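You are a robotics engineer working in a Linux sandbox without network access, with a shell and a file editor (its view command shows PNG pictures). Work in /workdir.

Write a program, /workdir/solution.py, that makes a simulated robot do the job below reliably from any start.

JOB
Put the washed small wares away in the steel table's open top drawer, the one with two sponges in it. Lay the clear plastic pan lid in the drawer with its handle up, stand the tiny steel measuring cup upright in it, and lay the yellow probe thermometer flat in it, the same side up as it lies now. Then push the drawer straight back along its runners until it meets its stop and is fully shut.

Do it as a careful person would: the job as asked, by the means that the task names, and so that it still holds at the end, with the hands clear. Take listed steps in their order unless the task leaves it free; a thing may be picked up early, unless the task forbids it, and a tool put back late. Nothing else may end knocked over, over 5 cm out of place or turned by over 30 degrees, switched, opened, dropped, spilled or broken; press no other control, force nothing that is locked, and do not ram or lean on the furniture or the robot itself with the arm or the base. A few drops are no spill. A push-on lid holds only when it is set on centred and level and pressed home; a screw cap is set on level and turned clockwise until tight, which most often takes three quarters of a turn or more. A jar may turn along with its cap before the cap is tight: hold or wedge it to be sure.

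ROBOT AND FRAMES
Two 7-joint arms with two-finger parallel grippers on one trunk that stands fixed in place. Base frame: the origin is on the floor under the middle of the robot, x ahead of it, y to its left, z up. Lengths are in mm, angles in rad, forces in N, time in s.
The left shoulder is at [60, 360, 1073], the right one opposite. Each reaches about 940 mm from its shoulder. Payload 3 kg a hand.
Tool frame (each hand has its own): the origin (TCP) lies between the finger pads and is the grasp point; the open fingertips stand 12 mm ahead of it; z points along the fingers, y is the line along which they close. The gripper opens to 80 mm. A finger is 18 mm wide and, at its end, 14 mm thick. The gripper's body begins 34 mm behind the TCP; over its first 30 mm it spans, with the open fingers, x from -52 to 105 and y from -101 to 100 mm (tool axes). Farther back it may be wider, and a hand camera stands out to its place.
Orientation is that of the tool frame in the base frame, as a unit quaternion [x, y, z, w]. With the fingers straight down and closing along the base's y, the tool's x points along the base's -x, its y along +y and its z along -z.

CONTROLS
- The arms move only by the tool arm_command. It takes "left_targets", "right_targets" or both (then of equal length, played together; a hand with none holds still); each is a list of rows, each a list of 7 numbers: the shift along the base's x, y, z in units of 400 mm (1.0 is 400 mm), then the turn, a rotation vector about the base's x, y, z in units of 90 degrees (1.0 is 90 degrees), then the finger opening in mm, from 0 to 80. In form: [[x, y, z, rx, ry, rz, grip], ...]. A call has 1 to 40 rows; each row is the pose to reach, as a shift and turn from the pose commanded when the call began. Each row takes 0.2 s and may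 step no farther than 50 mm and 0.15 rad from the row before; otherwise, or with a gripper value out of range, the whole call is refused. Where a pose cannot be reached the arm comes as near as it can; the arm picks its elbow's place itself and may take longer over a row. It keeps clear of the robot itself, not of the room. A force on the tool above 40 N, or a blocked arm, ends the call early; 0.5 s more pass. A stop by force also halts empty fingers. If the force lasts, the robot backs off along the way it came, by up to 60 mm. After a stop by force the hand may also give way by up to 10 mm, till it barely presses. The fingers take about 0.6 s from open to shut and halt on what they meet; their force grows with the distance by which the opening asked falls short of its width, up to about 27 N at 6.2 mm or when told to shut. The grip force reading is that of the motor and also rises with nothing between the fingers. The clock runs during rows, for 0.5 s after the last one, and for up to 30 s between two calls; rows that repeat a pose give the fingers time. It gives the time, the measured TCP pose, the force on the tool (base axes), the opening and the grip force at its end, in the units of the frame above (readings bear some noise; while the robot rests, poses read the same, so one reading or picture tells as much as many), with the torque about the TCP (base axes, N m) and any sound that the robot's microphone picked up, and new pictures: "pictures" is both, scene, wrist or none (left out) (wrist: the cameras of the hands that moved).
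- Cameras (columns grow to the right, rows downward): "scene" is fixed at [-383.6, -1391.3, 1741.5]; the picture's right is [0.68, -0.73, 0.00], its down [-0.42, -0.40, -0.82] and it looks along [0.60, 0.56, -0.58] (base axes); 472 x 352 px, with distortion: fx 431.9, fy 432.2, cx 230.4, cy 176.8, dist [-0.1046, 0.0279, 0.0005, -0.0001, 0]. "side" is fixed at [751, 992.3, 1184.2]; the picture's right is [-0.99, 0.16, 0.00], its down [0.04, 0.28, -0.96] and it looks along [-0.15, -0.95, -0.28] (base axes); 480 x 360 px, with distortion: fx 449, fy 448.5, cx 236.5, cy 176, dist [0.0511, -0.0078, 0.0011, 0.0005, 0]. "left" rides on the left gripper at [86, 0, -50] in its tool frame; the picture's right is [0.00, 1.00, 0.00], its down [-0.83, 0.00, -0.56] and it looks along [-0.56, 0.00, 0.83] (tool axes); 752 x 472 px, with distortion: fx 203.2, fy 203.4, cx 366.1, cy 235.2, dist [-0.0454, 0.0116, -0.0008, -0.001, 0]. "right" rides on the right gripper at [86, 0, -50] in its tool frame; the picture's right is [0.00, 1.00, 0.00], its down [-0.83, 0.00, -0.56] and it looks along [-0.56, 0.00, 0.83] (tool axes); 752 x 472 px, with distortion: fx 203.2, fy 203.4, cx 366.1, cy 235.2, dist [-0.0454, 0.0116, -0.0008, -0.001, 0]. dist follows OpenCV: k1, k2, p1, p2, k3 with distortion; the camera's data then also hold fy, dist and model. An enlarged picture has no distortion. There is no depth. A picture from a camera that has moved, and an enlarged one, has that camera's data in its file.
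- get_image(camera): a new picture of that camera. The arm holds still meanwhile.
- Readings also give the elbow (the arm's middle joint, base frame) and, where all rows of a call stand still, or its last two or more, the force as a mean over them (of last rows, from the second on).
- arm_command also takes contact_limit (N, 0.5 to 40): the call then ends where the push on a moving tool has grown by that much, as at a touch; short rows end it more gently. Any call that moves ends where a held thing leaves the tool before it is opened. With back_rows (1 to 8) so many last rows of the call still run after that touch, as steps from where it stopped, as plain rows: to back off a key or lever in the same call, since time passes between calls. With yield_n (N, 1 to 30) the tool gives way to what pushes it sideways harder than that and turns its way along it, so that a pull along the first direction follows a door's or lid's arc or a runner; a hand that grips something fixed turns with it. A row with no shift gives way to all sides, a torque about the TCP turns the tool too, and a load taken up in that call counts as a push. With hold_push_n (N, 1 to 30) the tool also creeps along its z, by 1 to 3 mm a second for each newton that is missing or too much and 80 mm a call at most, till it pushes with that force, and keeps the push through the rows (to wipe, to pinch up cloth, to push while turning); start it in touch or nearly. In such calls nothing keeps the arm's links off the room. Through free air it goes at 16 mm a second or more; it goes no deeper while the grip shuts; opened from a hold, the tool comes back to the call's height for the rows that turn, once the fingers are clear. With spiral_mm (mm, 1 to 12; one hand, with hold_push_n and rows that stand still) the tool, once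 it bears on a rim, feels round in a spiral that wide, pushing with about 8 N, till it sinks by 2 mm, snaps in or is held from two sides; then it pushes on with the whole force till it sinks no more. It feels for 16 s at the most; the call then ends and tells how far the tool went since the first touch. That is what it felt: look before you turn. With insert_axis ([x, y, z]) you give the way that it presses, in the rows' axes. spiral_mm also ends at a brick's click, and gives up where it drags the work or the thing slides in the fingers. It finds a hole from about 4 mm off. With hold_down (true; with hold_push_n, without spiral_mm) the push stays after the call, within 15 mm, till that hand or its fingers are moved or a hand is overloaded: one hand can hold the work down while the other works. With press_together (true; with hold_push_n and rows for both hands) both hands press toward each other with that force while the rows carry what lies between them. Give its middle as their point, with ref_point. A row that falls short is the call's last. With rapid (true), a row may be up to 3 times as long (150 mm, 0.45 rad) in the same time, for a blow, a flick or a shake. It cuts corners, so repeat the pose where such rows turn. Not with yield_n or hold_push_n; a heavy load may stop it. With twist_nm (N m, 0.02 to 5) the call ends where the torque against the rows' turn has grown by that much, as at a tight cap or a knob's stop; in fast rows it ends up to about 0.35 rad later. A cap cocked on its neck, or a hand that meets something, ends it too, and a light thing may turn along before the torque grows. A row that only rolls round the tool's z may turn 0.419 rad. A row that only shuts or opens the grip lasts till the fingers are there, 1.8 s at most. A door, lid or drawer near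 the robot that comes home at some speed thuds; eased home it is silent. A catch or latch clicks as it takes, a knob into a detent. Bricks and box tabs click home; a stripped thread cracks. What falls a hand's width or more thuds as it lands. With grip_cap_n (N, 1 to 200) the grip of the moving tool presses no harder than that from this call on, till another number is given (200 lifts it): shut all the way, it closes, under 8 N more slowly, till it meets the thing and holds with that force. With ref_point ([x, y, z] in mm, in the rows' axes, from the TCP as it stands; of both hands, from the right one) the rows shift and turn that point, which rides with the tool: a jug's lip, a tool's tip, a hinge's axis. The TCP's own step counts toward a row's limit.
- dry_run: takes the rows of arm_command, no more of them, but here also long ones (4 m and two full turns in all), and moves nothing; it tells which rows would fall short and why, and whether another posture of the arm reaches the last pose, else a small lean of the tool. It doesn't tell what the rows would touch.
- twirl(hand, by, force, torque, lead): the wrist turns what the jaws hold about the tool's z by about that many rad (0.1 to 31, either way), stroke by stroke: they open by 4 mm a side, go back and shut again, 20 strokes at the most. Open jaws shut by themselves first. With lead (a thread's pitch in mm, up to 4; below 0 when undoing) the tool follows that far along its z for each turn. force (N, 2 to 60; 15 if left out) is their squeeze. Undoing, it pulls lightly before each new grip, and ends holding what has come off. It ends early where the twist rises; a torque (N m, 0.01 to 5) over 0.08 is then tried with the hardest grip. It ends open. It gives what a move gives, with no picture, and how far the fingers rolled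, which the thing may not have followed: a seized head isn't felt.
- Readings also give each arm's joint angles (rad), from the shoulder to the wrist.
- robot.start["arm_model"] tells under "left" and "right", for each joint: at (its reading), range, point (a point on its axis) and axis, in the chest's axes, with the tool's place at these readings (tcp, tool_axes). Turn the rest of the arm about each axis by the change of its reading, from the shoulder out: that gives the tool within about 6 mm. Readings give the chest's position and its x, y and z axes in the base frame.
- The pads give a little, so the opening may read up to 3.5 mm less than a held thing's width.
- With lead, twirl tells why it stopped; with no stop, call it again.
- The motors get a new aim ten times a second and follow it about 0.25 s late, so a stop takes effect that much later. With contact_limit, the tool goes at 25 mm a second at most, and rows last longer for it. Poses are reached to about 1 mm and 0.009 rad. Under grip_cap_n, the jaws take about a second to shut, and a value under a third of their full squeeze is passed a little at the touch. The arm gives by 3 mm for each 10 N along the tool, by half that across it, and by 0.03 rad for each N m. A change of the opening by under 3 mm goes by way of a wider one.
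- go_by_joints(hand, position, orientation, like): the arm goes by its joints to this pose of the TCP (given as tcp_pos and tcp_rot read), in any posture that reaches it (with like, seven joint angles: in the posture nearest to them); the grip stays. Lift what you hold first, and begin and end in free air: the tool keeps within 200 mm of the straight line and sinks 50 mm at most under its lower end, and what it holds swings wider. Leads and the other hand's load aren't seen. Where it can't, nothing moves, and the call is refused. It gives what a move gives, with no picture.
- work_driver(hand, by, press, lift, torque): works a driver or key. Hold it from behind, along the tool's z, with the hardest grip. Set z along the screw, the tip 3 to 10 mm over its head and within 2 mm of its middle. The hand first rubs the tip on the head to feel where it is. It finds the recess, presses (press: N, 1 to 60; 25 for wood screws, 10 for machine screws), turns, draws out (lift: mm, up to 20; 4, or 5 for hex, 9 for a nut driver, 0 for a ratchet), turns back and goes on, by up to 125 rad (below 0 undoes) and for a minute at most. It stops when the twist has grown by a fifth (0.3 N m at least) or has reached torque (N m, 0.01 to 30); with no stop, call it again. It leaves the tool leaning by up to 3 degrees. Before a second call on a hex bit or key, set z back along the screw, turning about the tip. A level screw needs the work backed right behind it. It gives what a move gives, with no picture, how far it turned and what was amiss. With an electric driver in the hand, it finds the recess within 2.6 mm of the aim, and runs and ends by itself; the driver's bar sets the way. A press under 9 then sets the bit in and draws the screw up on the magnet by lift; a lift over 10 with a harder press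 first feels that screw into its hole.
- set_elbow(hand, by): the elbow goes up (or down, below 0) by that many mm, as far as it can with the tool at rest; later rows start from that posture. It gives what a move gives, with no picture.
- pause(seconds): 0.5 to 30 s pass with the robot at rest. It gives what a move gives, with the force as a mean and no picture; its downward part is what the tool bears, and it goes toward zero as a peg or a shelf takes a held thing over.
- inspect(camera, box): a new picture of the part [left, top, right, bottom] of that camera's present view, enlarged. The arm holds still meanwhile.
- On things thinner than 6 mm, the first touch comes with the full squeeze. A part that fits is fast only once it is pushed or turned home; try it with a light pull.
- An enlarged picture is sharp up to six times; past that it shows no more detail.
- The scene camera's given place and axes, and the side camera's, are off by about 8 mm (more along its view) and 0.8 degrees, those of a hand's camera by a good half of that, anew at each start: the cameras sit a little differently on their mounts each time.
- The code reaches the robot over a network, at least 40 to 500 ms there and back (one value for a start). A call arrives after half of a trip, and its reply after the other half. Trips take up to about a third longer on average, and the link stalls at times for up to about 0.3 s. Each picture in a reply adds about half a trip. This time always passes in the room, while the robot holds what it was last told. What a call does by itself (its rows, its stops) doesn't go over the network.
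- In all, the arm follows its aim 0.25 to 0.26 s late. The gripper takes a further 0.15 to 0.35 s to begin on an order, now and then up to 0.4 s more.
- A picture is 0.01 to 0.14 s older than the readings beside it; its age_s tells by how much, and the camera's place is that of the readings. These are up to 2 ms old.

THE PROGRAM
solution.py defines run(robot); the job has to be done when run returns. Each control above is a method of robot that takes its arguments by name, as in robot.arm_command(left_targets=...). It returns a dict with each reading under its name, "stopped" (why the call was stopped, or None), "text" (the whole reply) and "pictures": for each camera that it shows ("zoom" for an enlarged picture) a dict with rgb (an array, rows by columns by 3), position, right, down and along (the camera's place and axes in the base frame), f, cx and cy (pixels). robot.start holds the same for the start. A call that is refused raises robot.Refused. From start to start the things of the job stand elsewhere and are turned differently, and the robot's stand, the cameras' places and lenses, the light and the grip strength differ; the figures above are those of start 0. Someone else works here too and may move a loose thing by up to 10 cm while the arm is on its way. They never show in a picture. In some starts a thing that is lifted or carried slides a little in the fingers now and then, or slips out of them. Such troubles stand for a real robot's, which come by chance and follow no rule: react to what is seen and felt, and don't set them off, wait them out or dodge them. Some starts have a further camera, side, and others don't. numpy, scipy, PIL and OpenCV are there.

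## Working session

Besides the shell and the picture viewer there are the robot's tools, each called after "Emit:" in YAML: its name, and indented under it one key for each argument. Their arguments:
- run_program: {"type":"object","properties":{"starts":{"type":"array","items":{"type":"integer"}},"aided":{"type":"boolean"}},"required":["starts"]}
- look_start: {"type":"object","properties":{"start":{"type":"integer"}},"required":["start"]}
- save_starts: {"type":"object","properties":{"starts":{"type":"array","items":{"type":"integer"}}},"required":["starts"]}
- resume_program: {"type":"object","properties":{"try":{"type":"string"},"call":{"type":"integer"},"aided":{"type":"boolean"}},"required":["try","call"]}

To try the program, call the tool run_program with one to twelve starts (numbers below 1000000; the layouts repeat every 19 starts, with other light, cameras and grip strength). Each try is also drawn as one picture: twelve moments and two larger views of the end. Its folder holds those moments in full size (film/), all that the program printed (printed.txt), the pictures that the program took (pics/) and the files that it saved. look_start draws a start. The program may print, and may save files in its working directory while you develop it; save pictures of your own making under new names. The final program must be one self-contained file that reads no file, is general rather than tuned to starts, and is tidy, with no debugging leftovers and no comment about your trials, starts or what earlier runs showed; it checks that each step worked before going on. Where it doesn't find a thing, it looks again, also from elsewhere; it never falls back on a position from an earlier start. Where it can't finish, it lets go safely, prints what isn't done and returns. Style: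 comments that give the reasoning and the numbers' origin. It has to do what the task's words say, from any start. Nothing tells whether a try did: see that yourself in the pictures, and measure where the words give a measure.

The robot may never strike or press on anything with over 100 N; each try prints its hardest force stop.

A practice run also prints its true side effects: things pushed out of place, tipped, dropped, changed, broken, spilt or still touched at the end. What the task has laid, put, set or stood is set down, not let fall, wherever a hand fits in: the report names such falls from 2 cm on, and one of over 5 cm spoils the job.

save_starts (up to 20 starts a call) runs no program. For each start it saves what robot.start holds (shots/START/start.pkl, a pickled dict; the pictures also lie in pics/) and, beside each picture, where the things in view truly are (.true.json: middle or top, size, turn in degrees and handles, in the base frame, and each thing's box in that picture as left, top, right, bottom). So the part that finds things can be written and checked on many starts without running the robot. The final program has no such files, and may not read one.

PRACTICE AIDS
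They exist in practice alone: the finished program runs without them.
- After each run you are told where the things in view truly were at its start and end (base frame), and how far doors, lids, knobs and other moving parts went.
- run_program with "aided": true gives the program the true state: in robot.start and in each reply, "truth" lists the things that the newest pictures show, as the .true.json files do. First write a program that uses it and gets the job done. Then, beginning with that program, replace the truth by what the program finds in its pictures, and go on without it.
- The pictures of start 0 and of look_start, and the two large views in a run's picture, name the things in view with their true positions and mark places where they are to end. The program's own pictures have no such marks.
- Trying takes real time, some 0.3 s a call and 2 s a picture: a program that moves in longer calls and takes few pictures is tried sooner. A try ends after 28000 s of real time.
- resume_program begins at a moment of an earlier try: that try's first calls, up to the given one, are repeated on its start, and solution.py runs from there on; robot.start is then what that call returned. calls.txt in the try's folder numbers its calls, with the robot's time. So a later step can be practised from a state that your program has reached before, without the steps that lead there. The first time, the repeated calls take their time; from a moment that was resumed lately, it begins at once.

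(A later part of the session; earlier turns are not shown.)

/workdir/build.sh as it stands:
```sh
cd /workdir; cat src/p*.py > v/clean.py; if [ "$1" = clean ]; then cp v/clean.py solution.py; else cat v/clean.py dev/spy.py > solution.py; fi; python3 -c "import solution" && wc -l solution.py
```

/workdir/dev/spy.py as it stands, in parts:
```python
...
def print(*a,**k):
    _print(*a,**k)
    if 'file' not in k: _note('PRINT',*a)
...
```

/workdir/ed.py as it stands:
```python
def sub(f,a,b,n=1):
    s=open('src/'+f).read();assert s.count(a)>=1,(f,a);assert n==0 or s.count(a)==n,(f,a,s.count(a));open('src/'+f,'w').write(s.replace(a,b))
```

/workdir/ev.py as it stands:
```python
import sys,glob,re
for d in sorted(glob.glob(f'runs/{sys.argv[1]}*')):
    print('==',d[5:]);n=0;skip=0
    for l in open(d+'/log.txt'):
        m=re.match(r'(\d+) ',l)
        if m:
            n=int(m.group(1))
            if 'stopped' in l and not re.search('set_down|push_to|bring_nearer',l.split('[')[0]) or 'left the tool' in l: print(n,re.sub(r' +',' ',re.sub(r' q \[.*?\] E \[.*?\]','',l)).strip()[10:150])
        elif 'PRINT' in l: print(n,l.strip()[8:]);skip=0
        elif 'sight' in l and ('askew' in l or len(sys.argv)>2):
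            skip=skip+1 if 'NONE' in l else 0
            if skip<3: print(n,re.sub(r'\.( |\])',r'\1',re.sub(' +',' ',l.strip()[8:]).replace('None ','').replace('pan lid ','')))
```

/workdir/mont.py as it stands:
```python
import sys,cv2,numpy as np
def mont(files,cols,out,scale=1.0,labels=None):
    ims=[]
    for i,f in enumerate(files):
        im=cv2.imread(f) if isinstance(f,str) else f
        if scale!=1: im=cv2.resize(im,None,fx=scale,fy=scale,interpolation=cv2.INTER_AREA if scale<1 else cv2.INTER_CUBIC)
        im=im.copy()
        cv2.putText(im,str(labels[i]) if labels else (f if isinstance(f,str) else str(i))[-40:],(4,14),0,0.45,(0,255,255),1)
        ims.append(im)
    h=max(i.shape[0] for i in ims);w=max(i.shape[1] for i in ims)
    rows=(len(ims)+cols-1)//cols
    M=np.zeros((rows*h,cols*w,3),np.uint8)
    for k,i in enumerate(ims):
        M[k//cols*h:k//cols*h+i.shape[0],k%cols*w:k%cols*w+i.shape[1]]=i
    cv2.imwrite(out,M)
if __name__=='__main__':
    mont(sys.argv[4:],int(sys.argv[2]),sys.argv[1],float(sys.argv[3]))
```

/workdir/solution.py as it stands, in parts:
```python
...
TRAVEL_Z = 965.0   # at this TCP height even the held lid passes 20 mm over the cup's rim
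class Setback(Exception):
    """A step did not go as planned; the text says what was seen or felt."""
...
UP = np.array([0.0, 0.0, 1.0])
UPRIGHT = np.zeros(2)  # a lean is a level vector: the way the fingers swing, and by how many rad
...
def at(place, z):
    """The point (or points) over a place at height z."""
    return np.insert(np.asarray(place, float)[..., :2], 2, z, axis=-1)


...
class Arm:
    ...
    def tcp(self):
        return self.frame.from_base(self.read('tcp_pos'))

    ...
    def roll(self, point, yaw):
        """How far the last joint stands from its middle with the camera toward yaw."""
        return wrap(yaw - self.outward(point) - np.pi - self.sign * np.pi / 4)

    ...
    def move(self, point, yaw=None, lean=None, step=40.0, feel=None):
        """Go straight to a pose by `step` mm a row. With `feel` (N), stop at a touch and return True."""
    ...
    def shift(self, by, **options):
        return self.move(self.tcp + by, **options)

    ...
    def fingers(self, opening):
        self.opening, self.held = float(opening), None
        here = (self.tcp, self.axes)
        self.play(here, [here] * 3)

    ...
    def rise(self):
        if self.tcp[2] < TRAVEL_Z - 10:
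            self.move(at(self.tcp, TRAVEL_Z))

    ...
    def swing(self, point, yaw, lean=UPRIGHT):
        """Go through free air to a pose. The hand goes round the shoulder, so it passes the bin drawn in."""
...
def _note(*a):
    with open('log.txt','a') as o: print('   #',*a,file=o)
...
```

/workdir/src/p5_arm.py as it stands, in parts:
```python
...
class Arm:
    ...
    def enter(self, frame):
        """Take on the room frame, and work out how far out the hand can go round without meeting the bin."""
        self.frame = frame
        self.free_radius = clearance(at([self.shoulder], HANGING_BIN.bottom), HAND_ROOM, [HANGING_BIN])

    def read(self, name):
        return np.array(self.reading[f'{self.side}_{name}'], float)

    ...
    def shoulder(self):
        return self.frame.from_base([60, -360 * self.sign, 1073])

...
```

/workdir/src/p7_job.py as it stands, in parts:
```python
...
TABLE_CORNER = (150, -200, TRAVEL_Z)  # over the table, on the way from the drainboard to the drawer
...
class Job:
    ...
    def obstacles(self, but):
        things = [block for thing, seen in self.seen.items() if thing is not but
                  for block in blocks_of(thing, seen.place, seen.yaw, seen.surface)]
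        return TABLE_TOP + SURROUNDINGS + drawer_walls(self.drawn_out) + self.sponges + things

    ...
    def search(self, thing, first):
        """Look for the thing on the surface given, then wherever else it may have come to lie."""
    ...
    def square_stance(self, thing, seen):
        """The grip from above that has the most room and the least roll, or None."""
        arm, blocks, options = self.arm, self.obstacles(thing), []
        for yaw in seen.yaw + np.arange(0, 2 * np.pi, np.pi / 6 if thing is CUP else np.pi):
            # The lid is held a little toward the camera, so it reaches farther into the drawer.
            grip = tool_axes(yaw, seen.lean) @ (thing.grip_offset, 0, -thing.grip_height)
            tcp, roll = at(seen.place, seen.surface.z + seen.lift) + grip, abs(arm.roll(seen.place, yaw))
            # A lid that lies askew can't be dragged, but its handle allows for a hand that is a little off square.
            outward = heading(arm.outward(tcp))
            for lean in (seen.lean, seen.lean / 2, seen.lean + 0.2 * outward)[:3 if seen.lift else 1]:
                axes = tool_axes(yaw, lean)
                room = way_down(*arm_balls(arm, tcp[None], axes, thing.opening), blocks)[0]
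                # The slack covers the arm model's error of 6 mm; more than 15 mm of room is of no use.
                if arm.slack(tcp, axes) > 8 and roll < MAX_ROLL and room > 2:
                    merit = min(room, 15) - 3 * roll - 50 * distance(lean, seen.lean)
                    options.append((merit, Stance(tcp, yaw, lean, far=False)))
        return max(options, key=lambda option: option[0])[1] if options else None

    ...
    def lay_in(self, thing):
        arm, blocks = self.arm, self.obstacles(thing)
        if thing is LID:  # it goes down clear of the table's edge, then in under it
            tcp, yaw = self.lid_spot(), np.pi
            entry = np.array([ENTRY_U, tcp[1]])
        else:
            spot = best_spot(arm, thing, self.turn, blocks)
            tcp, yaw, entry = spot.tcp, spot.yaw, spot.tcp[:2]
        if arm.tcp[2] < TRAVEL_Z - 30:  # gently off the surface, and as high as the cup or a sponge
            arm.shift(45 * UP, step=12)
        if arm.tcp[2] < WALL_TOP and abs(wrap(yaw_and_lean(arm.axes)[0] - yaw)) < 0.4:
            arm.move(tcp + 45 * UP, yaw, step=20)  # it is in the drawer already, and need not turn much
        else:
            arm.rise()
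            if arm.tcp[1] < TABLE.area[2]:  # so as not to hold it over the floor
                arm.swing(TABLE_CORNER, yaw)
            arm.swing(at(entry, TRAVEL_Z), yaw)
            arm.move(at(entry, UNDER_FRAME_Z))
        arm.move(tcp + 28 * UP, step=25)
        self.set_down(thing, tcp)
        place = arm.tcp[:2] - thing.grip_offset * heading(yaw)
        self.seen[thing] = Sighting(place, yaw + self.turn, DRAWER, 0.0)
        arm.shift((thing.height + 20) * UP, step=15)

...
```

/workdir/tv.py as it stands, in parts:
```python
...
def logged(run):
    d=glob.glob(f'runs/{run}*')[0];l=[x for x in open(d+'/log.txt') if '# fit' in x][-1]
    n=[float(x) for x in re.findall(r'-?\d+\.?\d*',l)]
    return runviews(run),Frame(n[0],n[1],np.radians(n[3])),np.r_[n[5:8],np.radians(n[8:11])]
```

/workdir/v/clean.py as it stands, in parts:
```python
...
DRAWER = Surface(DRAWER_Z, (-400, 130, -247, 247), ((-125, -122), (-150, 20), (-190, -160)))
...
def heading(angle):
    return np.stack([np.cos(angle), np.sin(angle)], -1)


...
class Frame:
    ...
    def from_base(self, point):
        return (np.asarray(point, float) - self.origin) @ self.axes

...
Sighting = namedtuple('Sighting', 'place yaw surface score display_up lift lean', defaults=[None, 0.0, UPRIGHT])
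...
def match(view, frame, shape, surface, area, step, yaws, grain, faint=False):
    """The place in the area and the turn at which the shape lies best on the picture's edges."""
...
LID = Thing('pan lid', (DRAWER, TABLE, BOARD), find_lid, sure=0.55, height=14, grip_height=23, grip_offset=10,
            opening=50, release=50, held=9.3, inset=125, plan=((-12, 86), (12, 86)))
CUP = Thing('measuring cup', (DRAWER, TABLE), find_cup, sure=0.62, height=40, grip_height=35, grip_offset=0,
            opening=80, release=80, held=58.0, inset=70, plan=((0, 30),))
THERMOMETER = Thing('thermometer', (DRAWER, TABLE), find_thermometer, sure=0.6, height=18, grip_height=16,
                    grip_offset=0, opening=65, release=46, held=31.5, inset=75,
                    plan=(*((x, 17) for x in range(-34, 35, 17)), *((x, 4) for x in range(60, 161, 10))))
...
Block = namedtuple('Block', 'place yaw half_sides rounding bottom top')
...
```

Emit:
run_program:
  starts: [103,124,125,131]
  aided: true

```text
start 103: the program ran to its end; ended at 137 s after 59 calls; force stops 0; side effects: clear lid was dropped, not set down; clear pan lid was let fall 13 cm into its place; picture: runs/025_start103/film.png
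truly, at the start (base frame, mm): clear pan lid middle [632.0, -677.0, 852.0], turned -29.0 degrees; landing table top drawer tray top [818.0, 112.0, 625.0], turned -135.0 degrees; tiny measuring cup middle [903.0, -230.0, 900.0], turned 16.0 degrees; probe thermometer middle [900.0, -11.0, 889.0], turned 79.0 degrees; landing table top drawer middle [747.0, 183.0, 685.0], slid to 330.0 (shut 0.0, open 440.0)
truly, at the end (base frame, mm): clear pan lid middle [669.0, 157.0, 636.0], turned 136.0 degrees; landing table top drawer tray top [818.0, 112.0, 625.0], turned -135.0 degrees; tiny measuring cup middle [903.0, -230.0, 900.0], turned 16.0 degrees; probe thermometer middle [900.0, -11.0, 889.0], turned 79.0 degrees; landing table top drawer middle [747.0, 183.0, 685.0], slid to 330.0 (shut 0.0, open 440.0); sponge middle [771.0, 262.0, 641.0]; sponge middle [841.0, 333.0, 641.0]
truly, parts that move: landing table top drawer slides from 0 (shut) to 440 (open) mm: 330 at the start, 330 to 330 on the way, 330 at the end
Setback: dropped for practice.
Setback: dropped for practice.
Setback: dropped for practice.
confirm True

start 124: the program ran to its end; ended at 234 s after 104 calls; force stops 0; side effects: none; picture: runs/025_start124/film.png
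truly, at the start (base frame, mm): clear pan lid middle [626.0, -764.0, 852.0], turned 12.0 degrees; landing table top drawer tray top [748.0, -101.0, 625.0], turned -135.0 degrees; tiny measuring cup middle [961.0, -313.0, 900.0], turned 7.0 degrees; probe thermometer middle [682.0, -325.0, 889.0], turned 68.0 degrees; landing table top drawer middle [676.0, -29.0, 685.0], slid to 330.0 (shut 0.0, open 440.0)
truly, at the end (base frame, mm): clear pan lid middle [707.0, -235.0, 636.0], turned 135.0 degrees; landing table top drawer tray top [748.0, -101.0, 625.0], turned -135.0 degrees; tiny measuring cup middle [961.0, -313.0, 900.0], turned 7.0 degrees; probe thermometer middle [682.0, -325.0, 889.0], turned 68.0 degrees; landing table top drawer middle [676.0, -29.0, 685.0], slid to 330.0 (shut 0.0, open 440.0); sponge middle [704.0, 55.0, 641.0]; sponge middle [771.0, 120.0, 641.0]
truly, parts that move: landing table top drawer slides from 0 (shut) to 440 (open) mm: 330 at the start, 330 to 330 on the way, 330 at the end; sanitizer pail bail turns from 0 (shut) to 220 (open) degrees: -0 at the start, -0 to -0 on the way, -0 at the end
Setback: dropped for practice.
Setback: dropped for practice.
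Setback: dropped for practice.
Setback: dropped for practice.
Setback: dropped for practice.
confirm True

start 125: the program ran to its end; ended at 128 s after 57 calls; force stops 0; side effects: clear lid was dropped, not set down; clear pan lid was let fall 12 cm into its place; picture: runs/025_start125/film.png
truly, at the start (base frame, mm): clear pan lid middle [627.0, -588.0, 852.0], turned -96.0 degrees; landing table top drawer tray top [818.0, 112.0, 625.0], turned -135.0 degrees; tiny measuring cup middle [987.0, -308.0, 900.0], turned 115.0 degrees; probe thermometer middle [837.0, -83.0, 889.0], turned -97.0 degrees; landing table top drawer middle [747.0, 183.0, 685.0], slid to 330.0 (shut 0.0, open 440.0)
truly, at the end (base frame, mm): clear pan lid middle [672.0, 156.0, 636.0], turned 135.0 degrees; landing table top drawer tray top [818.0, 112.0, 625.0], turned -135.0 degrees; tiny measuring cup middle [987.0, -308.0, 900.0], turned 115.0 degrees; probe thermometer middle [837.0, -83.0, 889.0], turned -97.0 degrees; landing table top drawer middle [747.0, 183.0, 685.0], slid to 330.0 (shut 0.0, open 440.0); sponge middle [771.0, 262.0, 641.0]; sponge middle [841.0, 333.0, 641.0]
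truly, parts that move: landing table top drawer slides from 0 (shut) to 440 (open) mm: 330 at the start, 330 to 330 on the way, 330 at the end
Setback: dropped for practice.
Setback: the pan lid has slipped out of the fingers.
Setback: dropped for practice.
confirm True

start 131: the program ran to its end; ended at 232 s after 104 calls; force stops 0; side effects: none; picture: runs/025_start131/film.png
truly, at the start (base frame, mm): clear pan lid middle [453.0, -885.0, 852.0], turned 75.0 degrees; landing table top drawer tray top [748.0, -101.0, 625.0], turned -135.0 degrees; tiny measuring cup middle [974.0, -470.0, 900.0], turned -100.0 degrees; probe thermometer middle [850.0, -277.0, 889.0], turned 24.0 degrees; landing table top drawer middle [676.0, -29.0, 685.0], slid to 330.0 (shut 0.0, open 440.0)
truly, at the end (base frame, mm): clear pan lid middle [706.0, -237.0, 636.0], turned -45.0 degrees; landing table top drawer tray top [748.0, -101.0, 625.0], turned -135.0 degrees; tiny measuring cup middle [974.0, -470.0, 900.0], turned -100.0 degrees; probe thermometer middle [850.0, -277.0, 889.0], turned 24.0 degrees; landing table top drawer middle [676.0, -29.0, 685.0], slid to 330.0 (shut 0.0, open 440.0); sponge middle [707.0, 60.0, 641.0]; sponge middle [771.0, 120.0, 641.0]
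truly, parts that move: landing table top drawer slides from 0 (shut) to 440 (open) mm: 330 at the start, 330 to 330 on the way, 330 at the end; sanitizer pail bail turns from 0 (shut) to 220 (open) degrees: -0 at the start, -0 to -0 on the way, -0 at the end; suds pail bail turns from 0 (shut) to 220 (open) degrees: -0 at the start, -0 to -0 on the way, -0 at the end; landing table middle drawer slides from 0 (shut) to 440 (open) mm: -0 at the start, -0 to -0 on the way, -0 at the end
Setback: dropped for practice.
Setback: dropped for practice.
Setback: dropped for practice.
Setback: dropped for practice.
Setback: dropped for practice.
confirm True
```

```bash
cd /workdir && python3 ev.py 025 | grep -v "Setback: dropped" | sed 's/ | askew/ |/' | cut -c1-150
```

```text
== 025_start103
22 DROP rim [ 298. -456.]
26 840 [ 312 -494] 180 0.86 OK truth [ 319 -495 882] -0 tilt 23 | [ 312 -494] 180 lift 41 lean [ 2 20] 0.86 level 0.69
28 840 [ 319 -490] 180 0.88 OK truth [ 319 -495 882] -0 tilt 23 | [ 319 -490] 180 lift 30 lean [ 2 21] 0.88 level 0.69
30 840 [ 319 -489] 180 0.88 OK truth [ 319 -495 882] -0 tilt 23 | [ 319 -489] 180 lift 31 lean [ 2 21] 0.88 level 0.66
37 DROP therm [ 83. -62.]
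41 880 [ 57 -127] 1 0.66 OK truth [ 56 -128 901] 2 tilt 6 | [ 57 -127] 1 lift 9 lean [6 3] 0.66 level 0.59
43 880 [ 54 -128] 2 0.60 OK truth [ 56 -128 901] 2 tilt 6 | [ 54 -128] 2 lift 14 lean [4 4] 0.60 level 0.56
51 DROP sponge [-170.   10.]
56 625 [-170 -73] -1 0.78 OK truth [-169 -74 636] -179 tilt 0 | [-168 -72] 0 lift -5 lean [0 2] 0.73 level 0.78
58 625 [-169 -73] -1 0.78 OK truth [-169 -74 636] -179 tilt 0 | [-169 -73] 0 lift -5 lean [ 2 -0] 0.74 level 0.78
58 confirm True
== 025_start124
21 DROP rim [ 230. -471.]
24 840 [ 263 -508] 33 0.84 OK truth [ 272 -509 885] 31 tilt 17 | [ 263 -508] 33 lift 46 lean [ 0 18] 0.84 level 0.67
26 840 [ 274 -506] 32 0.85 OK truth [ 272 -509 885] 31 tilt 17 | [ 274 -506] 32 lift 37 lean [ 2 19] 0.85 level 0.56
28 840 [ 273 -507] 33 0.86 OK truth [ 272 -509 885] 31 tilt 17 | [ 273 -507] 33 lift 38 lean [ 1 19] 0.86 level 0.56
35 DROP therm [ 108. -169.]
38 880 [ 113 -164] 178 0.78 OK truth [ 109 -163 905] -2 tilt 7 | [ 112 -165] 178 lift 12 lean [-0 -6] 0.73 level 0.78
40 880 [ 111 -164] -3 0.69 OK truth [ 109 -163 905] -2 tilt 7 | [ 111 -164] -3 lift 15 lean [-5 -6] 0.69 level 0.59
42 880 [ 111 -165] 178 0.68 OK truth [ 109 -163 905] -2 tilt 7 | [ 111 -165] 178 lift 13 lean [-7 -7] 0.68 level 0.58
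50 DROP sponge [-170.   -7.]
54 625 [-161 -3] 178 0.63 OK truth [-163 -7 656] 178 tilt 14 | [-161 -3] 178 lift 16 lean [ 2 17] 0.63 level 0.54
57 625 [-165 -4] -1 0.72 OK truth [-163 -7 656] 178 tilt 14 | [-165 -4] -1 lift 20 lean [-2 15] 0.72 level 0.58
66 DROP sponge [-170.   -2.]
70 625 [-165 -3] 176 0.63 OK truth [-166 -8 655] -3 tilt 14 | [-165 -3] 176 lift 17 lean [ 4 17] 0.63 level 0.54
73 625 [-166 -6] -4 0.72 OK truth [-166 -8 655] -3 tilt 14 | [-166 -6] -4 lift 20 lean [-0 13] 0.72 level 0.61
81 DROP entry [-125. -122.]
84 625 [-114 -123] 0 0.66 OK truth [-118 -121 636] -180 tilt 0 | [-115 -123] -0 lift 1 lean [ 3 -2] 0.61 level 0.66
87 625 [-114 -122] 0 0.87 OK truth [-118 -121 636] -180 tilt 0 | [-115 -122] 1 lift 4 lean [0 0] 0.83 level 0.87
102 confirm True
== 025_start125
22 DROP rim [ 241. -462.]
25 840 [ 243 -496] 114 0.86 OK truth [ 251 -496 887] -65 tilt 19 | [ 243 -496] 114 lift 49 lean [ 1 16] 0.86 level 0.58
27 840 [ 250 -494] 115 0.78 OK truth [ 251 -496 887] -65 tilt 19 | [ 250 -494] 115 lift 36 lean [-6 24] 0.78 level 0.40
29 840 [ 251 -492] 114 0.80 OK truth [ 251 -496 887] -65 tilt 19 | [ 251 -492] 114 lift 41 lean [-4 19] 0.80 level 0.34
33 Setback: the pan lid has slipped out of the fingers.
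37 840 [ 249 -501] 110 0.87 OK truth [ 255 -500 886] -69 tilt 18 | [ 249 -501] 110 lift 45 lean [ 1 17] 0.87 level 0.56
39 840 [ 253 -496] 110 0.77 OK truth [ 255 -500 886] -69 tilt 18 | [ 253 -496] 110 lift 40 lean [-3 21] 0.77 level 0.39
49 DROP sponge [-170.  -20.]
54 625 [-166 -71] -2 0.72 OK truth [-166 -72 636] 180 tilt 0 | [-166 -70] -0 lift -5 lean [1 1] 0.70 level 0.72
56 625 [-167 -71] -2 0.61 OK truth [-166 -72 636] 180 tilt 0 | [-164 -70] -1 lift -5 lean [-1 2] 0.59 level 0.61
56 confirm True
== 025_start131
21 DROP rim [ 290. -480.]
24 840 [ 278 -490] 115 0.86 OK truth [ 287 -491 888] 117 tilt 19 | [ 278 -490] 115 lift 48 lean [ 2 17] 0.86 level 0.61
26 840 [ 287 -488] 117 0.76 OK truth [ 287 -491 888] 117 tilt 19 | [ 287 -488] 117 lift 35 lean [-2 22] 0.76 level 0.41
28 840 [ 285 -486] 115 0.77 OK truth [ 287 -491 888] 117 tilt 19 | [ 285 -486] 115 lift 38 lean [ 0 19] 0.77 level 0.37
35 DROP cup [340. -75.]
39 880 [ 265 -130] 114 0.84 OK truth [ 262 -133 902] 114 tilt 5 | [ 261 -134] 114 lift 9 lean [-6 1] 0.82 level 0.84
41 880 [ 259 -134] 114 0.72 OK truth [ 262 -133 902] 114 tilt 5 | [ 259 -134] 114 lift 10 lean [-3 2] 0.72 level 0.69
43 880 [ 262 -135] 115 0.75 OK truth [ 262 -133 902] 114 tilt 5 | [ 262 -135] 115 lift 17 lean [-3 2] 0.75 level 0.69
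50 DROP sponge [-170.  -22.]
54 625 [-159 -23] 0 0.69 OK truth [-161 -28 653] 0 tilt 12 | [-159 -23] 0 lift 14 lean [ 2 16] 0.69 level 0.63
57 625 [-162 -27] -1 0.74 OK truth [-161 -28 653] 0 tilt 12 | [-162 -27] -1 lift 20 lean [-1 12] 0.74 level 0.62
66 DROP sponge [-170.    3.]
70 625 [-162 3] 1 0.68 OK truth [-164 -2 656] -179 tilt 14 | [-162 3] 1 lift 16 lean [ 3 15] 0.68 level 0.57
73 625 [-166 -0] 2 0.76 OK truth [-164 -2 656] -179 tilt 14 | [-166 -0] 2 lift 22 lean [-2 13] 0.76 level 0.62
81 DROP entry [-125. -122.]
84 625 [-117 -119] 1 0.72 OK truth [-120 -119 636] 1 tilt 0 | [-117 -119] 0 lift -0 lean [ 5 -1] 0.69 level 0.72
87 625 [-118 -119] 0 0.87 OK truth [-120 -119 636] 1 tilt 0 | [-120 -118] -178 lift 1 lean [1 3] 0.84 level 0.87
102 confirm True
```

```bash
cd /workdir && python3 - <<'E'
from ed import sub
sub('p7_job.py','''        arm, blocks, options = self.arm, self.obstacles(thing), []
        for yaw in seen.yaw''','''        arm, blocks, options = self.arm, self.obstacles(thing), []
        leans = [seen.lean]
        if seen.lift or seen.surface is DRAWER:  # it can't be brought nearer, so a little off square has to do
            leans += list(seen.lean + 0.17 * heading(np.arange(8) * np.pi / 4))
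        for yaw in seen.yaw''')
sub('p7_job.py','''            # A lid that lies askew can't be dragged, but its handle allows for a hand that is a little off square.
            outward = heading(arm.outward(tcp))
            for lean in (seen.lean, seen.lean / 2, seen.lean + 0.2 * outward)[:3 if seen.lift else 1]:
''','''            for lean in leans:
''')
E
cat > t32.py <<'E'
import glob,numpy as np,sys
for f in sorted(glob.glob('src/p*.py')): exec(open(f).read())
from tv import logged
class R: start={}
for run in ('025_start103','025_start124','024_start129','024_start114'):
    F=logged(run)[1];j=Job(R);j.arm.enter(F);j.drawn_out=330
    j.sponges=[Block(np.array(p),0,(51,32),0,625,657) for p in ((-170,73),(-170,173))]
    print(run,j.arm.shoulder.round())
    for thing,yaws in ((LID,(0,.5,1.57)),(THERMOMETER,(0,.8,1.57)),(CUP,(0,))):
      rows=[]
      for u in range(-40,-241,-25):
        r=''
        for yaw in yaws:
          for v in range(30,-191,-20):
            s=j.square_stance(thing,Sighting(np.array([u,v],float),yaw,DRAWER,1))
            r+='.' if s is None else 'o' if s.lean.any() else '#'
          r+='  '
        rows.append(r)
      out=rows if thing is LID else [a+' | '+b for a,b in zip(out,rows)]
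    for u,r in zip(range(-40,-241,-25),out): print(f'{u:5d}',r)
E
python3 t32.py
```

```text
025_start103 [-236. -870. 1073.]
  -40 .......oo...  ............  ............   | ............  ............  ............   | ............  
  -65 ........#...  ........o...  ............   | ........#...  ............  ............   | .......o#...  
  -90 ......oo#o..  ......oo#...  ............   | ........#...  .........o..  ............   | ......oo#o..  
 -115 ......oo#o..  ......o##o..  ......o#####   | ........#o..  ........#o..  ........#ooo   | ......oo####  
 -140 ......o##o..  ......o##o..  ......o#####   | ........#o..  ........#o..  ........#oo#   | ......o#####  
 -165 ......o##o..  ......o##o..  ......o#####   | ........#o..  ........#o..  ........#oo#   | ......o#####  
 -190 ......o#oo..  ......oooo..  ......oooooo   | ........o...  ........oo..  ........oooo   | ......ooooo#  
 -215 .......oo...  ........oo..  ............   | .......oo...  .......ooo..  ............   | .......ooo..  
 -240 ............  ............  ............   | ............  ............  ............   | .......ooo..  
025_start124 [-334. -669. 1073.]
  -40 ooooooooo...  ............  ............   | ............  ............  ............   | ............  
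  -65 #########o..  ooooooooo...  ............   | #########o..  ............  ............   | #########o..  
  -90 #########o..  ..#######...  ............   | #########o..  ..oooooooo..  ............   | #########o..  
 -115 oo#######o..  ..#######o..  ########o...   | ...######o..  ..#######o..  .########...   | ##########o.  
 -140 ..#######o..  ..#######o..  ########o...   | ...######o..  ..#######o..  .########...   | ##########o.  
 -165 ..#######o..  ..o######o..  #oooooooo...   | ...ooooooo..  ..oooooooo..  .oooooooo...   | o#########o.  
 -190 ..ooooooo...  ..oooooooo..  ooooooooo...   | ...oooooo...  ..oooooooo..  .oooooooo...   | ooooooooooo.  
 -215 ..ooooooo...  ..oooooooo..  ............   | ............  ............  ............   | oooooooooo..  
 -240 ............  ............  ............   | ............  ............  ............   | ooooooooo...  
024_start129 [-519. -468. 1073.]
  -40 ooooooooo...  ............  ............   | ............  ............  ............   | ............  
  -65 #########o..  ooooooooo...  ............   | #########o..  ............  ............   | #########o..  
  -90 #########o..  ..#######...  ............   | #########o..  ..oooooooo..  ............   | #########o..  
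 -115 oo#######o..  ..#######o..  ########o...   | ...######o..  ..########..  .########...   | ##########o.  
 -140 ..#######o..  ..o######o..  ########o...   | ...###oooo..  ..####ooo#..  .#####ooo...   | ##########o.  
 -165 ..ooooooo...  ..oooooooo..  ooooooooo...   | ...oooooo...  ..oooooooo..  .oooooooo...   | ooooooooooo.  
 -190 ..ooooooo...  ..oooooooo..  oooooooo....   | ...oooooo...  ..oooooooo..  .oooooooo...   | oooooooooo..  
 -215 ..ooooooo...  ..oo........  ............   | ............  ............  ............   | oooooooooo..  
 -240 ............  ............  ............   | ............  ............  ............   | ooooooooo...  
024_start114 [-283. -519. 1073.]
  -40 ooooooooo...  ............  ............   | ............  ............  ............   | ............  
  -65 #########o..  ooooooooo...  ............   | #########o..  ............  ............   | #########o..  
  -90 #########o..  ..#######...  ............   | #########o..  ..oooooooo..  ............   | #########o..  
 -115 oo#######o..  ..#######o..  ########o...   | ...######o..  ..#######o..  .########...   | ##########o.  
 -140 ..#######o..  ..#######o..  ########o...   | ...######o..  ..#######o..  .########...   | ##########o.  
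 -165 ..#######o..  ..o######o..  ####ooooo...   | ...ooooooo..  ..oooooooo..  .oooooooo...   | o#########o.  
 -190 ..ooooooo...  ..oooooooo..  ooooooooo...   | ...oooooo...  ..oooooooo..  .oooooooo...   | ooooooooooo.  
 -215 ..ooooooo...  ..oooooooo..  ............   | ............  ............  ............   | oooooooooo..  
 -240 ............  ............  ............   | ............  ............  ............   | oooooooooo..  
```

```bash
cd /workdir && python3 - <<'E'
from ed import sub
sub('p7_job.py','arm.move(tcp + 45 * UP, yaw, step=20)  # it is in the drawer already, and need not turn much','arm.move(tcp + 45 * UP, yaw, UPRIGHT, step=20)  # it is in the drawer already, and need not turn much')
E
cat > dev/drop3.py <<'E'

# ---- practice only: let go of each thing once, high over the drawer's front part ----
_lay=Job.lay_in;_dropped=set()
def _lay2(self,thing):
    arm=self.arm
    if thing.name in _dropped: return _lay(self,thing)
    _dropped.add(thing.name)
    rng=np.random.default_rng(int(abs(self.robot.start['pictures']['right']['rgb'].sum()))+len(_dropped))
    arm.shift(45*UP,step=12);arm.rise()
    p=np.array([rng.uniform(-215,-175),rng.uniform(-140,-70)]);yaw=np.pi+rng.uniform(-.4,.4)
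    if thing is CUP: p[0]-=20
    if thing is THERMOMETER: p=np.array([rng.uniform(-215,-175),rng.uniform(-150,-100)]);yaw=np.pi/2+rng.uniform(-.4,.4)-self.turn
    if arm.tcp[1]<-290: arm.swing(TABLE_CORNER,np.pi)
    if abs(arm.roll(p,yaw))>2.6: yaw=np.pi
    arm.swing(at(p,TRAVEL_Z),yaw)
    arm.fingers(80);arm.lost[thing]=arm.tcp
    _note('PRINT DROP',thing.name,p.round())
    raise Setback('dropped for practice')
Job.lay_in=_lay2
E
sh build.sh && cat dev/drop3.py >> solution.py
```

```text
1350 solution.py
```

Emit:
run_program:
  starts: [103,124,128,129]
  aided: true

```text
start 103: the program ran to its end; ended at 287 s after 142 calls; force stops 0; side effects: probe tipped; probe was dropped, not set down; clear lid was dropped, not set down; measuring cup was dropped, not set down; probe doesn't lie flat; probe thermometer was let fall 30 cm into its place; picture: runs/026_start103/film.png
truly, at the start (base frame, mm): clear pan lid middle [632.0, -677.0, 852.0], turned -29.0 degrees; landing table top drawer tray top [818.0, 112.0, 625.0], turned -135.0 degrees; tiny measuring cup middle [903.0, -230.0, 900.0], turned 16.0 degrees; probe thermometer middle [900.0, -11.0, 889.0], turned 79.0 degrees; landing table top drawer middle [747.0, 183.0, 685.0], slid to 330.0 (shut 0.0, open 440.0)
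truly, at the end (base frame, mm): clear pan lid middle [1014.0, -253.0, 636.0], turned 135.0 degrees; tiny measuring cup middle [827.0, -132.0, 644.0], turned 21.0 degrees; probe thermometer middle [914.0, 23.0, 646.0], turned 14.0 degrees; landing table top drawer middle [980.0, -50.0, 685.0], slid to -0.0 (shut 0.0, open 440.0); pot brush middle [1212.0, 311.0, 902.0], turned -132.0 degrees; sponge middle [1013.0, 36.0, 642.0]
truly, parts that move: landing table top drawer slides from 0 (shut) to 440 (open) mm: 330 at the start, -0 to 330 on the way, -0 at the end; sanitizer pail bail turns from 0 (shut) to 220 (open) degrees: -0 at the start, -0 to -0 on the way, -0 at the end; landing table middle drawer slides from 0 (shut) to 440 (open) mm: -0 at the start, -0 to -0 on the way, -0 at the end
Setback: dropped for practice.
Setback: dropped for practice.
Setback: dropped for practice.
Not done: the thermometer is not in the drawer as it should be.

start 124: the program ran to its end; ended at 351 s after 192 calls; force stops 0; side effects: probe was dropped, not set down; clear lid was dropped, not set down; measuring cup was dropped, not set down; probe thermometer was let fall 33 cm into its place; picture: runs/026_start124/film.png
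truly, at the start (base frame, mm): clear pan lid middle [626.0, -764.0, 852.0], turned 12.0 degrees; landing table top drawer tray top [748.0, -101.0, 625.0], turned -135.0 degrees; tiny measuring cup middle [961.0, -313.0, 900.0], turned 7.0 degrees; probe thermometer middle [682.0, -325.0, 889.0], turned 68.0 degrees; landing table top drawer middle [676.0, -29.0, 685.0], slid to 330.0 (shut 0.0, open 440.0)
truly, at the end (base frame, mm): clear pan lid middle [940.0, -469.0, 636.0], turned 135.0 degrees; tiny measuring cup middle [947.0, -293.0, 644.0], turned 145.0 degrees; probe thermometer middle [804.0, -278.0, 633.0], turned 40.0 degrees; landing table top drawer middle [910.0, -262.0, 685.0], slid to -0.0 (shut 0.0, open 440.0); sponge middle [933.0, -184.0, 641.0]
truly, parts that move: landing table top drawer slides from 0 (shut) to 440 (open) mm: 330 at the start, -0 to 330 on the way, -0 at the end; sanitizer pail bail turns from 0 (shut) to 220 (open) degrees: -0 at the start, -0 to -0 on the way, -0 at the end; suds pail bail turns from 0 (shut) to 220 (open) degrees: -0 at the start, -0 to -0 on the way, -0 at the end
Setback: dropped for practice.
Setback: dropped for practice.
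Setback: dropped for practice.
Setback: the thermometer is no longer to be seen where it was.
Setback: the thermometer is no longer to be seen where it was.
Setback: the thermometer is no longer to be seen where it was.
Setback: the thermometer is no longer to be seen where it was.
Setback: the thermometer is no longer to be seen where it was.
Setback: the thermometer is no longer to be seen where it was.
Setback: the thermometer is no longer to be seen where it was.
Not done: the thermometer is not in the drawer as it should be.

start 128: the program ran to its end; ended at 304 s after 138 calls; force stops 0; side effects: probe was dropped, not set down; clear lid was dropped, not set down; probe thermometer was let fall 32 cm into its place; picture: runs/026_start128/film.png
truly, at the start (base frame, mm): clear pan lid middle [432.0, -746.0, 852.0], turned 24.0 degrees; landing table top drawer tray top [677.0, -101.0, 625.0], turned -135.0 degrees; tiny measuring cup middle [815.0, -418.0, 900.0], turned -41.0 degrees; probe thermometer middle [1030.0, -377.0, 889.0], turned 25.0 degrees; landing table top drawer middle [606.0, -29.0, 685.0], slid to 330.0 (shut 0.0, open 440.0)
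truly, at the end (base frame, mm): clear pan lid middle [932.0, -413.0, 636.0], turned -101.0 degrees; tiny measuring cup middle [831.0, -260.0, 644.0], turned -62.0 degrees; probe thermometer middle [802.0, -146.0, 633.0], turned 78.0 degrees; landing table top drawer middle [839.0, -263.0, 685.0], slid to 0.0 (shut 0.0, open 440.0); sponge middle [872.0, -189.0, 641.0]
truly, parts that move: landing table top drawer slides from 0 (shut) to 440 (open) mm: 330 at the start, -0 to 330.1 on the way, 0 at the end; sanitizer pail bail turns from 0 (shut) to 220 (open) degrees: -0 at the start, -0 to -0 on the way, -0 at the end; landing table middle drawer slides from 0 (shut) to 440 (open) mm: -0 at the start, -0 to -0 on the way, -0 at the end; suds pail bail turns from 0 (shut) to 220 (open) degrees: -0 at the start, -0 to -0 on the way, -0 at the end
Setback: dropped for practice.
Setback: the measuring cup has slipped out of the fingers.
Setback: the measuring cup has slipped out of the fingers.
Setback: dropped for practice.
Done: all three are in the drawer, and it is shut.

start 129: the program ran to its end; ended at 352 s after 167 calls; force stops 0; side effects: measuring cup tipped; probe was dropped, not set down; measuring cup was dropped, not set down; clear lid was dropped, not set down; tiny measuring cup was let fall 8 cm into its place; probe thermometer was let fall 32 cm into its place; picture: runs/026_start129/film.png
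truly, at the start (base frame, mm): clear pan lid middle [830.0, -700.0, 852.0], turned 144.0 degrees; landing table top drawer tray top [550.0, 107.0, 625.0], turned -90.0 degrees; tiny measuring cup middle [834.0, -56.0, 900.0], turned 86.0 degrees; probe thermometer middle [668.0, -108.0, 889.0], turned 70.0 degrees; landing table top drawer middle [449.0, 107.0, 685.0], slid to 330.0 (shut 0.0, open 440.0); pot brush middle [780.0, 527.0, 902.0], turned -87.0 degrees; rubber spatula middle [880.0, 522.0, 887.0], turned -93.0 degrees
truly, at the end (base frame, mm): clear pan lid middle [944.0, -14.0, 636.0], turned 0.0 degrees; landing table top drawer tray top [880.0, 107.0, 625.0], turned -90.0 degrees; tiny measuring cup middle [709.0, 49.0, 652.0], turned 1.0 degrees; probe thermometer middle [638.0, 58.0, 633.0], turned 90.0 degrees; landing table top drawer middle [779.0, 107.0, 685.0], slid to -0.0 (shut 0.0, open 440.0); sponge middle [740.0, 180.0, 641.0]
truly, parts that move: landing table top drawer slides from 0 (shut) to 440 (open) mm: 330 at the start, -0 to 330 on the way, -0 at the end; sanitizer pail bail turns from 0 (shut) to 220 (open) degrees: -0 at the start, -0 to -0 on the way, -0 at the end; landing table middle drawer slides from 0 (shut) to 440 (open) mm: -0 at the start, -0 to -0 on the way, -0 at the end
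Setback: dropped for practice.
Setback: the pan lid came down on something.
Setback: the pan lid has slipped out of the fingers.
Setback: dropped for practice.
Setback: the measuring cup has slipped out of the fingers.
Setback: the measuring cup has slipped out of the fingers.
The measuring cup is nowhere to be seen standing or lying as it should.
Setback: dropped for practice.
Not done: the measuring cup is not in the drawer as it should be.
```

```bash
cd /workdir && cat > ev2.py <<'E'
import sys,glob,re,numpy as np
from tv import logged
for d in sorted(glob.glob(f'runs/{sys.argv[1]}*')):
    print('==',d[5:]);n=0;on=0;F=logged(d[5:])[1];cnt=0
    for l in open(d+'/log.txt'):
        m=re.match(r'(\d+) \S+ \S+ \w (\S+) \[(.*?)\] F (\[.*?\]) w (\S+)',l)
        if m:
            n=int(m.group(1));p=F.from_base(np.array(m.group(3).split(','),float)).round()
            if on and (re.search('set_down|grip|close_on',m.group(2)) or 'stopped' in l): print(n,m.group(2)[:18],p,'w',m.group(5),'STOP' if 'stopped' in l else '','LEFT' if 'left the' in l else '')
        elif 'PRINT' in l and 'practice' not in l:
            print(n,l.strip()[8:70]);cnt=0
            if 'DROP' in l or 'Setback' in l: on=1
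        elif 'sight' in l and on:
            cnt+=1
            if cnt<4: print(n,re.sub(r'\.( |\])',r'\1',re.sub(' +',' ',l.strip()[8:]).replace('None ','').split('|')[0]))
E
python3 ev2.py 026 | sed 's/\. / /g; s/  */ /g' | awk '!/880/' | head -150
```

```text
== 026_start103
24 DROP pan lid [-188 -120.]
28 pan lid 625 [-178 -124] 166 0.73 OK truth [-177 -123 636] -14 tilt 0 
31 pan lid 625 [-179 -122] 166 0.79 OK truth [-177 -123 636] -14 tilt 0 
33 close_on [-168 -126 646.] w 49.4 
34 fingers<grip<close [-168 -126 647.] w 9.5 
40 set_down<lay_in<_l [ -64 -121 647.] w 9.5 STOP 
41 fingers<set_down<l [ -65 -121 647.] w 49.3 
48 pan lid 625 [ 36 -121] 1 0.85 OK truth [ 35 -120 636] 180 tilt 0
56 close_on<bring_nea [ 267 -183 914.] w 80.0 
57 fingers<grip<close [ 267 -183 915.] w 58.0 
60 set_down<bring_nea [ 195 -221 915.] w 58.0 STOP 
61 fingers<set_down<b [ 195 -221 915.] w 79.9 
68 close_on [ 193 -217 912.] w 79.9 
69 fingers<grip<close [ 193 -217 912.] w 58.4 
72 DROP measuring cup [-217 -114.]
76 measuring cup 625 [-222 -113] 0 0.94 OK truth [-221 -114 644] -26 tilt 0
79 measuring cup 625 [-221 -114] 0 0.89 OK truth [-221 -114 644] -26 tilt 0
81 measuring cup 625 [-223 -114] 0 0.83 OK truth [-221 -114 644] -26 tilt 0
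83 close_on [-224 -113 657.] w 80.0 
84 fingers<grip<close [-223 -113 657.] w 58.5 
90 set_down<lay_in<_l [-182 -174 661.] w 58.7 STOP 
91 fingers<set_down<l [-182 -174 661.] w 79.5 
104 bring_nearer [144 -76 913.] w 0.3 STOP 
114 close_on [ 104 -149 894.] w 64.8 
115 fingers<grip<close [ 104 -149 894.] w 31.3 
119 DROP thermometer [-204 -101.]
123 thermometer 625 [-258 -44] 63 0.70 False OK truth [-259 -42 646] 59 tilt 173
125 pan lid 625 [ 36 -121] 1 0.85 OK truth [ 35 -120 636] 180 tilt 0
125 measuring cup 625 [-184 -165] 0 0.95 OK truth [-182 -166 644] 66 tilt 0
138 push_to<shut_drawe [-47 -0 706.] w 0.0 STOP 
139 push_to<shut_drawe [-47 0 706.] w 0.0 STOP 
142 Not done: the thermometer is not in the drawer as it should be
== 026_start124
22 DROP pan lid [-195 -131.]
25 pan lid 625 [-188 -121] 10 0.62 OK truth [-186 -124 636] 9 tilt 0 
28 pan lid 625 [-189 -124] 10 0.86 OK truth [-186 -124 636] 9 tilt 0 
30 close_on [-175 -122 651.] w 50.0 
31 fingers<grip<close [-176 -121 650.] w 9.3 
37 set_down<lay_in<_l [ -66 -125 665.] w 9.3 STOP 
38 set_down<lay_in<_l [ -65 -122 651.] w 9.3 STOP 
39 fingers<set_down<l [ -66 -123 650.] w 49.4 
46 pan lid 625 [ 35 -125] 0 0.76 OK truth [ 35 -124 636] -180 tilt 0
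54 close_on<bring_nea [266 -3 914.] w 80.2 
55 fingers<grip<close [266 -3 913.] w 58.3 
58 set_down<bring_nea [184 -86 913.] w 58.3 STOP 
59 fingers<set_down<b [184 -85 913.] w 80.0 
66 close_on [191 -77 915.] w 80.0 
67 fingers<grip<close [191 -77 915.] w 58.1 
70 DROP measuring cup [-211 -118.]
73 measuring cup 625 [-220 -121] 0 0.93 OK truth [-218 -122 644] -20 tilt 0
76 measuring cup 625 [-219 -121] 0 0.90 OK truth [-218 -122 644] -20 tilt 0
78 measuring cup 625 [-224 -120] 0 0.83 OK truth [-218 -122 644] -20 tilt 0
80 close_on [-225 -120 658.] w 79.8 
81 fingers<grip<close [-225 -120 659.] w 57.5 
87 set_down<lay_in<_l [-75 8 662.] w 57.5 STOP 
88 fingers<set_down<l [-75 8 662.] w 79.5 
99 close_on [ 99 -251 894.] w 64.6 
100 fingers<grip<close [ 99 -251 894.] w 31.3 
104 DROP thermometer [-200 -135.]
107 thermometer 625 [-200 -141] 86 0.94 True OK truth [-201 -139 633] 85 tilt 0
110 thermometer 625 [-200 -133] 87 0.82 True OK truth [-201 -139 633] 85 tilt 0
112 thermometer 625 [inf inf] 0 0.00 NONE truth [-201 -139 633] 85 tilt 0
112 Setback: the thermometer is no longer to be seen where it was.
117 thermometer 625 [-201 -141] 86 0.94 True OK truth [-201 -139 633] 85 tilt 0
120 thermometer 625 [-200 -135] 86 0.85 True OK truth [-201 -139 633] 85 tilt 0
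122 thermometer 625 [inf inf] 0 0.00 NONE truth [-201 -139 633] 85 tilt 0
122 Setback: the thermometer is no longer to be seen where it was.
127 thermometer 625 [-200 -141] 86 0.94 True OK truth [-201 -139 633] 85 tilt 0
130 thermometer 625 [-200 -136] 86 0.90 True OK truth [-201 -139 633] 85 tilt 0
132 thermometer 625 [inf inf] 0 0.00 NONE truth [-201 -139 633] 85 tilt 0
132 Setback: the thermometer is no longer to be seen where it was.
137 thermometer 625 [-200 -141] 86 0.94 True OK truth [-201 -139 633] 85 tilt 0
140 thermometer 625 [-200 -133] 86 0.82 True OK truth [-201 -139 633] 85 tilt 0
142 thermometer 625 [inf inf] 0 0.00 NONE truth [-201 -139 633] 85 tilt 0
142 Setback: the thermometer is no longer to be seen where it was.
147 thermometer 625 [-199 -141] 85 0.94 True OK truth [-201 -139 633] 85 tilt 0
150 thermometer 625 [-200 -139] 87 0.94 True OK truth [-201 -139 633] 85 tilt 0
152 thermometer 625 [inf inf] 0 0.00 NONE truth [-201 -139 633] 85 tilt 0
152 Setback: the thermometer is no longer to be seen where it was.
157 thermometer 625 [-200 -141] 86 0.94 True OK truth [-201 -139 633] 85 tilt 0
160 thermometer 625 [-199 -133] 87 0.80 True OK truth [-201 -139 633] 85 tilt 0
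162 thermometer 625 [inf inf] 0 0.00 NONE truth [-201 -139 633] 85 tilt 0
162 Setback: the thermometer is no longer to be seen where it was.
167 thermometer 625 [-199 -141] 85 0.94 True OK truth [-201 -139 633] 85 tilt 0
170 thermometer 625 [-199 -138] 87 0.93 True OK truth [-201 -139 633] 85 tilt 0
172 thermometer 625 [inf inf] 0 0.00 NONE truth [-201 -139 633] 85 tilt 0
172 Setback: the thermometer is no longer to be seen where it was.
176 pan lid 625 [ 36 -125] 0 0.80 OK truth [ 35 -124 636] -180 tilt 0
176 measuring cup 625 [-85 6] 0 0.84 OK truth [-85 7 644] -170 tilt 0
182 push_to<shut_drawe [-330 1 800.] w 0.0 STOP 
188 push_to<shut_drawe [-47 -0 705.] w 0.0 STOP 
189 push_to<shut_drawe [-48 -0 705.] w 0.0 STOP 
192 Not done: the thermometer is not in the drawer as it should be
== 026_start128
22 DROP pan lid [-204 -99.]
25 pan lid 625 [-60 -23] 125 0.78 OK truth [-60 -23 636] -55 tilt 0 
41 close_on [ 292 -121 915.] w 79.9 
42 fingers<grip<close [ 292 -121 915.] w 58.2 
44 go_by_joints<swing [ 3 -20 974.] w 0.1 STOP LEFT
44 Setback: the measuring cup has slipped out of the fingers.
54 close_on [207 -88 915.] w 79.8 
55 fingers<grip<close [207 -88 915.] w 57.0 
58 lay_in<_lay2 [-154 -25 780.] w 0.2 STOP LEFT
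58 Setback: the measuring cup has slipped out of the fingers.
62 measuring cup 625 [-147 -8] 0 0.87 OK truth [-146 -6 644] 14 tilt 0
65 measuring cup 625 [-147 -6] 0 0.69 weak truth [-146 -6 644] 14 tilt 0
67 measuring cup 625 [-147 -6] 0 0.63 weak truth [-146 -6 644] 14 tilt 0
69 close_on [-147 -8 659.] w 79.8 
70 fingers<grip<close [-147 -8 659.] w 56.9 
76 set_down<lay_in<_l [-152 -17 659.] w 56.9 STOP 
77 fingers<set_down<l [-152 -17 659.] w 79.8 
90 bring_nearer [391 -1 913.] w 0.2 STOP 
102 bring_nearer [316 -75 912.] w 0.0 STOP 
112 close_on [302 -84 896.] w 64.6 
113 fingers<grip<close [302 -84 896.] w 31.7 
117 DROP thermometer [-181 -115.]
120 thermometer 625 [-209 8] 122 0.88 True OK truth [-210 11 633] 123 tilt 0
122 pan lid 625 [ 41 -40] 123 0.84 OK truth [ 41 -40 636] -56 tilt 0 
122 measuring cup 625 [-142 -7] 0 0.87 OK truth [-140 -3 644] -17 tilt 0
134 push_to<shut_drawe [-47 -0 705.] w 0.0 STOP 
135 push_to<shut_drawe [-48 -1 706.] w 0.0 STOP 
138 Done: all three are in the drawer, and it is shut.
== 026_start129
35 DROP pan lid [-205 -100.]
38 pan lid 625 [-195 -100] 178 0.76 OK truth [-196 -100 636] 178 tilt 0 
41 pan lid 625 [-198 -100] -1 0.85 OK truth [-196 -100 636] 178 tilt 0 
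43 close_on [-189 -101 648.] w 49.4 
44 fingers<grip<close [-189 -101 648.] w 9.5 
50 set_down<lay_in<_l [ -65 -122 670.] w 9.4 STOP 
51 set_down<lay_in<_l [ -66 -122 669.] w 9.4 STOP 
51 Setback: the pan lid came down on something.
58 set_down<lay_in<_l [ -65 -121 660.] w 0.0 STOP LEFT
58 Setback: the pan lid has slipped out of the fingers.
62 pan lid 625 [ -56 -119] 0 0.80 OK truth [ -56 -120 636] 0 tilt 0 
78 close_on<bring_nea [ 251 -165 912.] w 79.9 
79 fingers<grip<close [ 251 -165 912.] w 58.8 
82 set_down<bring_nea [ 209 -191 911.] w 57.2 STOP 
83 fingers<set_down<b [ 209 -191 911.] w 80.1 
90 close_on [ 218 -183 914.] w 80.1 
91 fingers<grip<close [ 219 -183 914.] w 59.2 
94 DROP measuring cup [-205 -113.]
97 measuring cup 625 [-216 -110] 0 0.94 OK truth [-215 -112 644] 50 tilt 0
100 measuring cup 625 [-215 -111] 0 0.91 OK truth [-215 -112 644] 50 tilt 0
102 measuring cup 625 [-219 -111] 0 0.81 OK truth [-215 -112 644] 50 tilt 0
104 close_on [-219 -113 660.] w 79.5 
105 fingers<grip<close [-220 -113 661.] w 57.3 
106 lay_in<_lay2 [-219 -112 706.] w 0.0 STOP LEFT
106 Setback: the measuring cup has slipped out of the fingers.
110 measuring cup 625 [-216 -110] 0 0.94 OK truth [-215 -112 644] 44 tilt 0
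```

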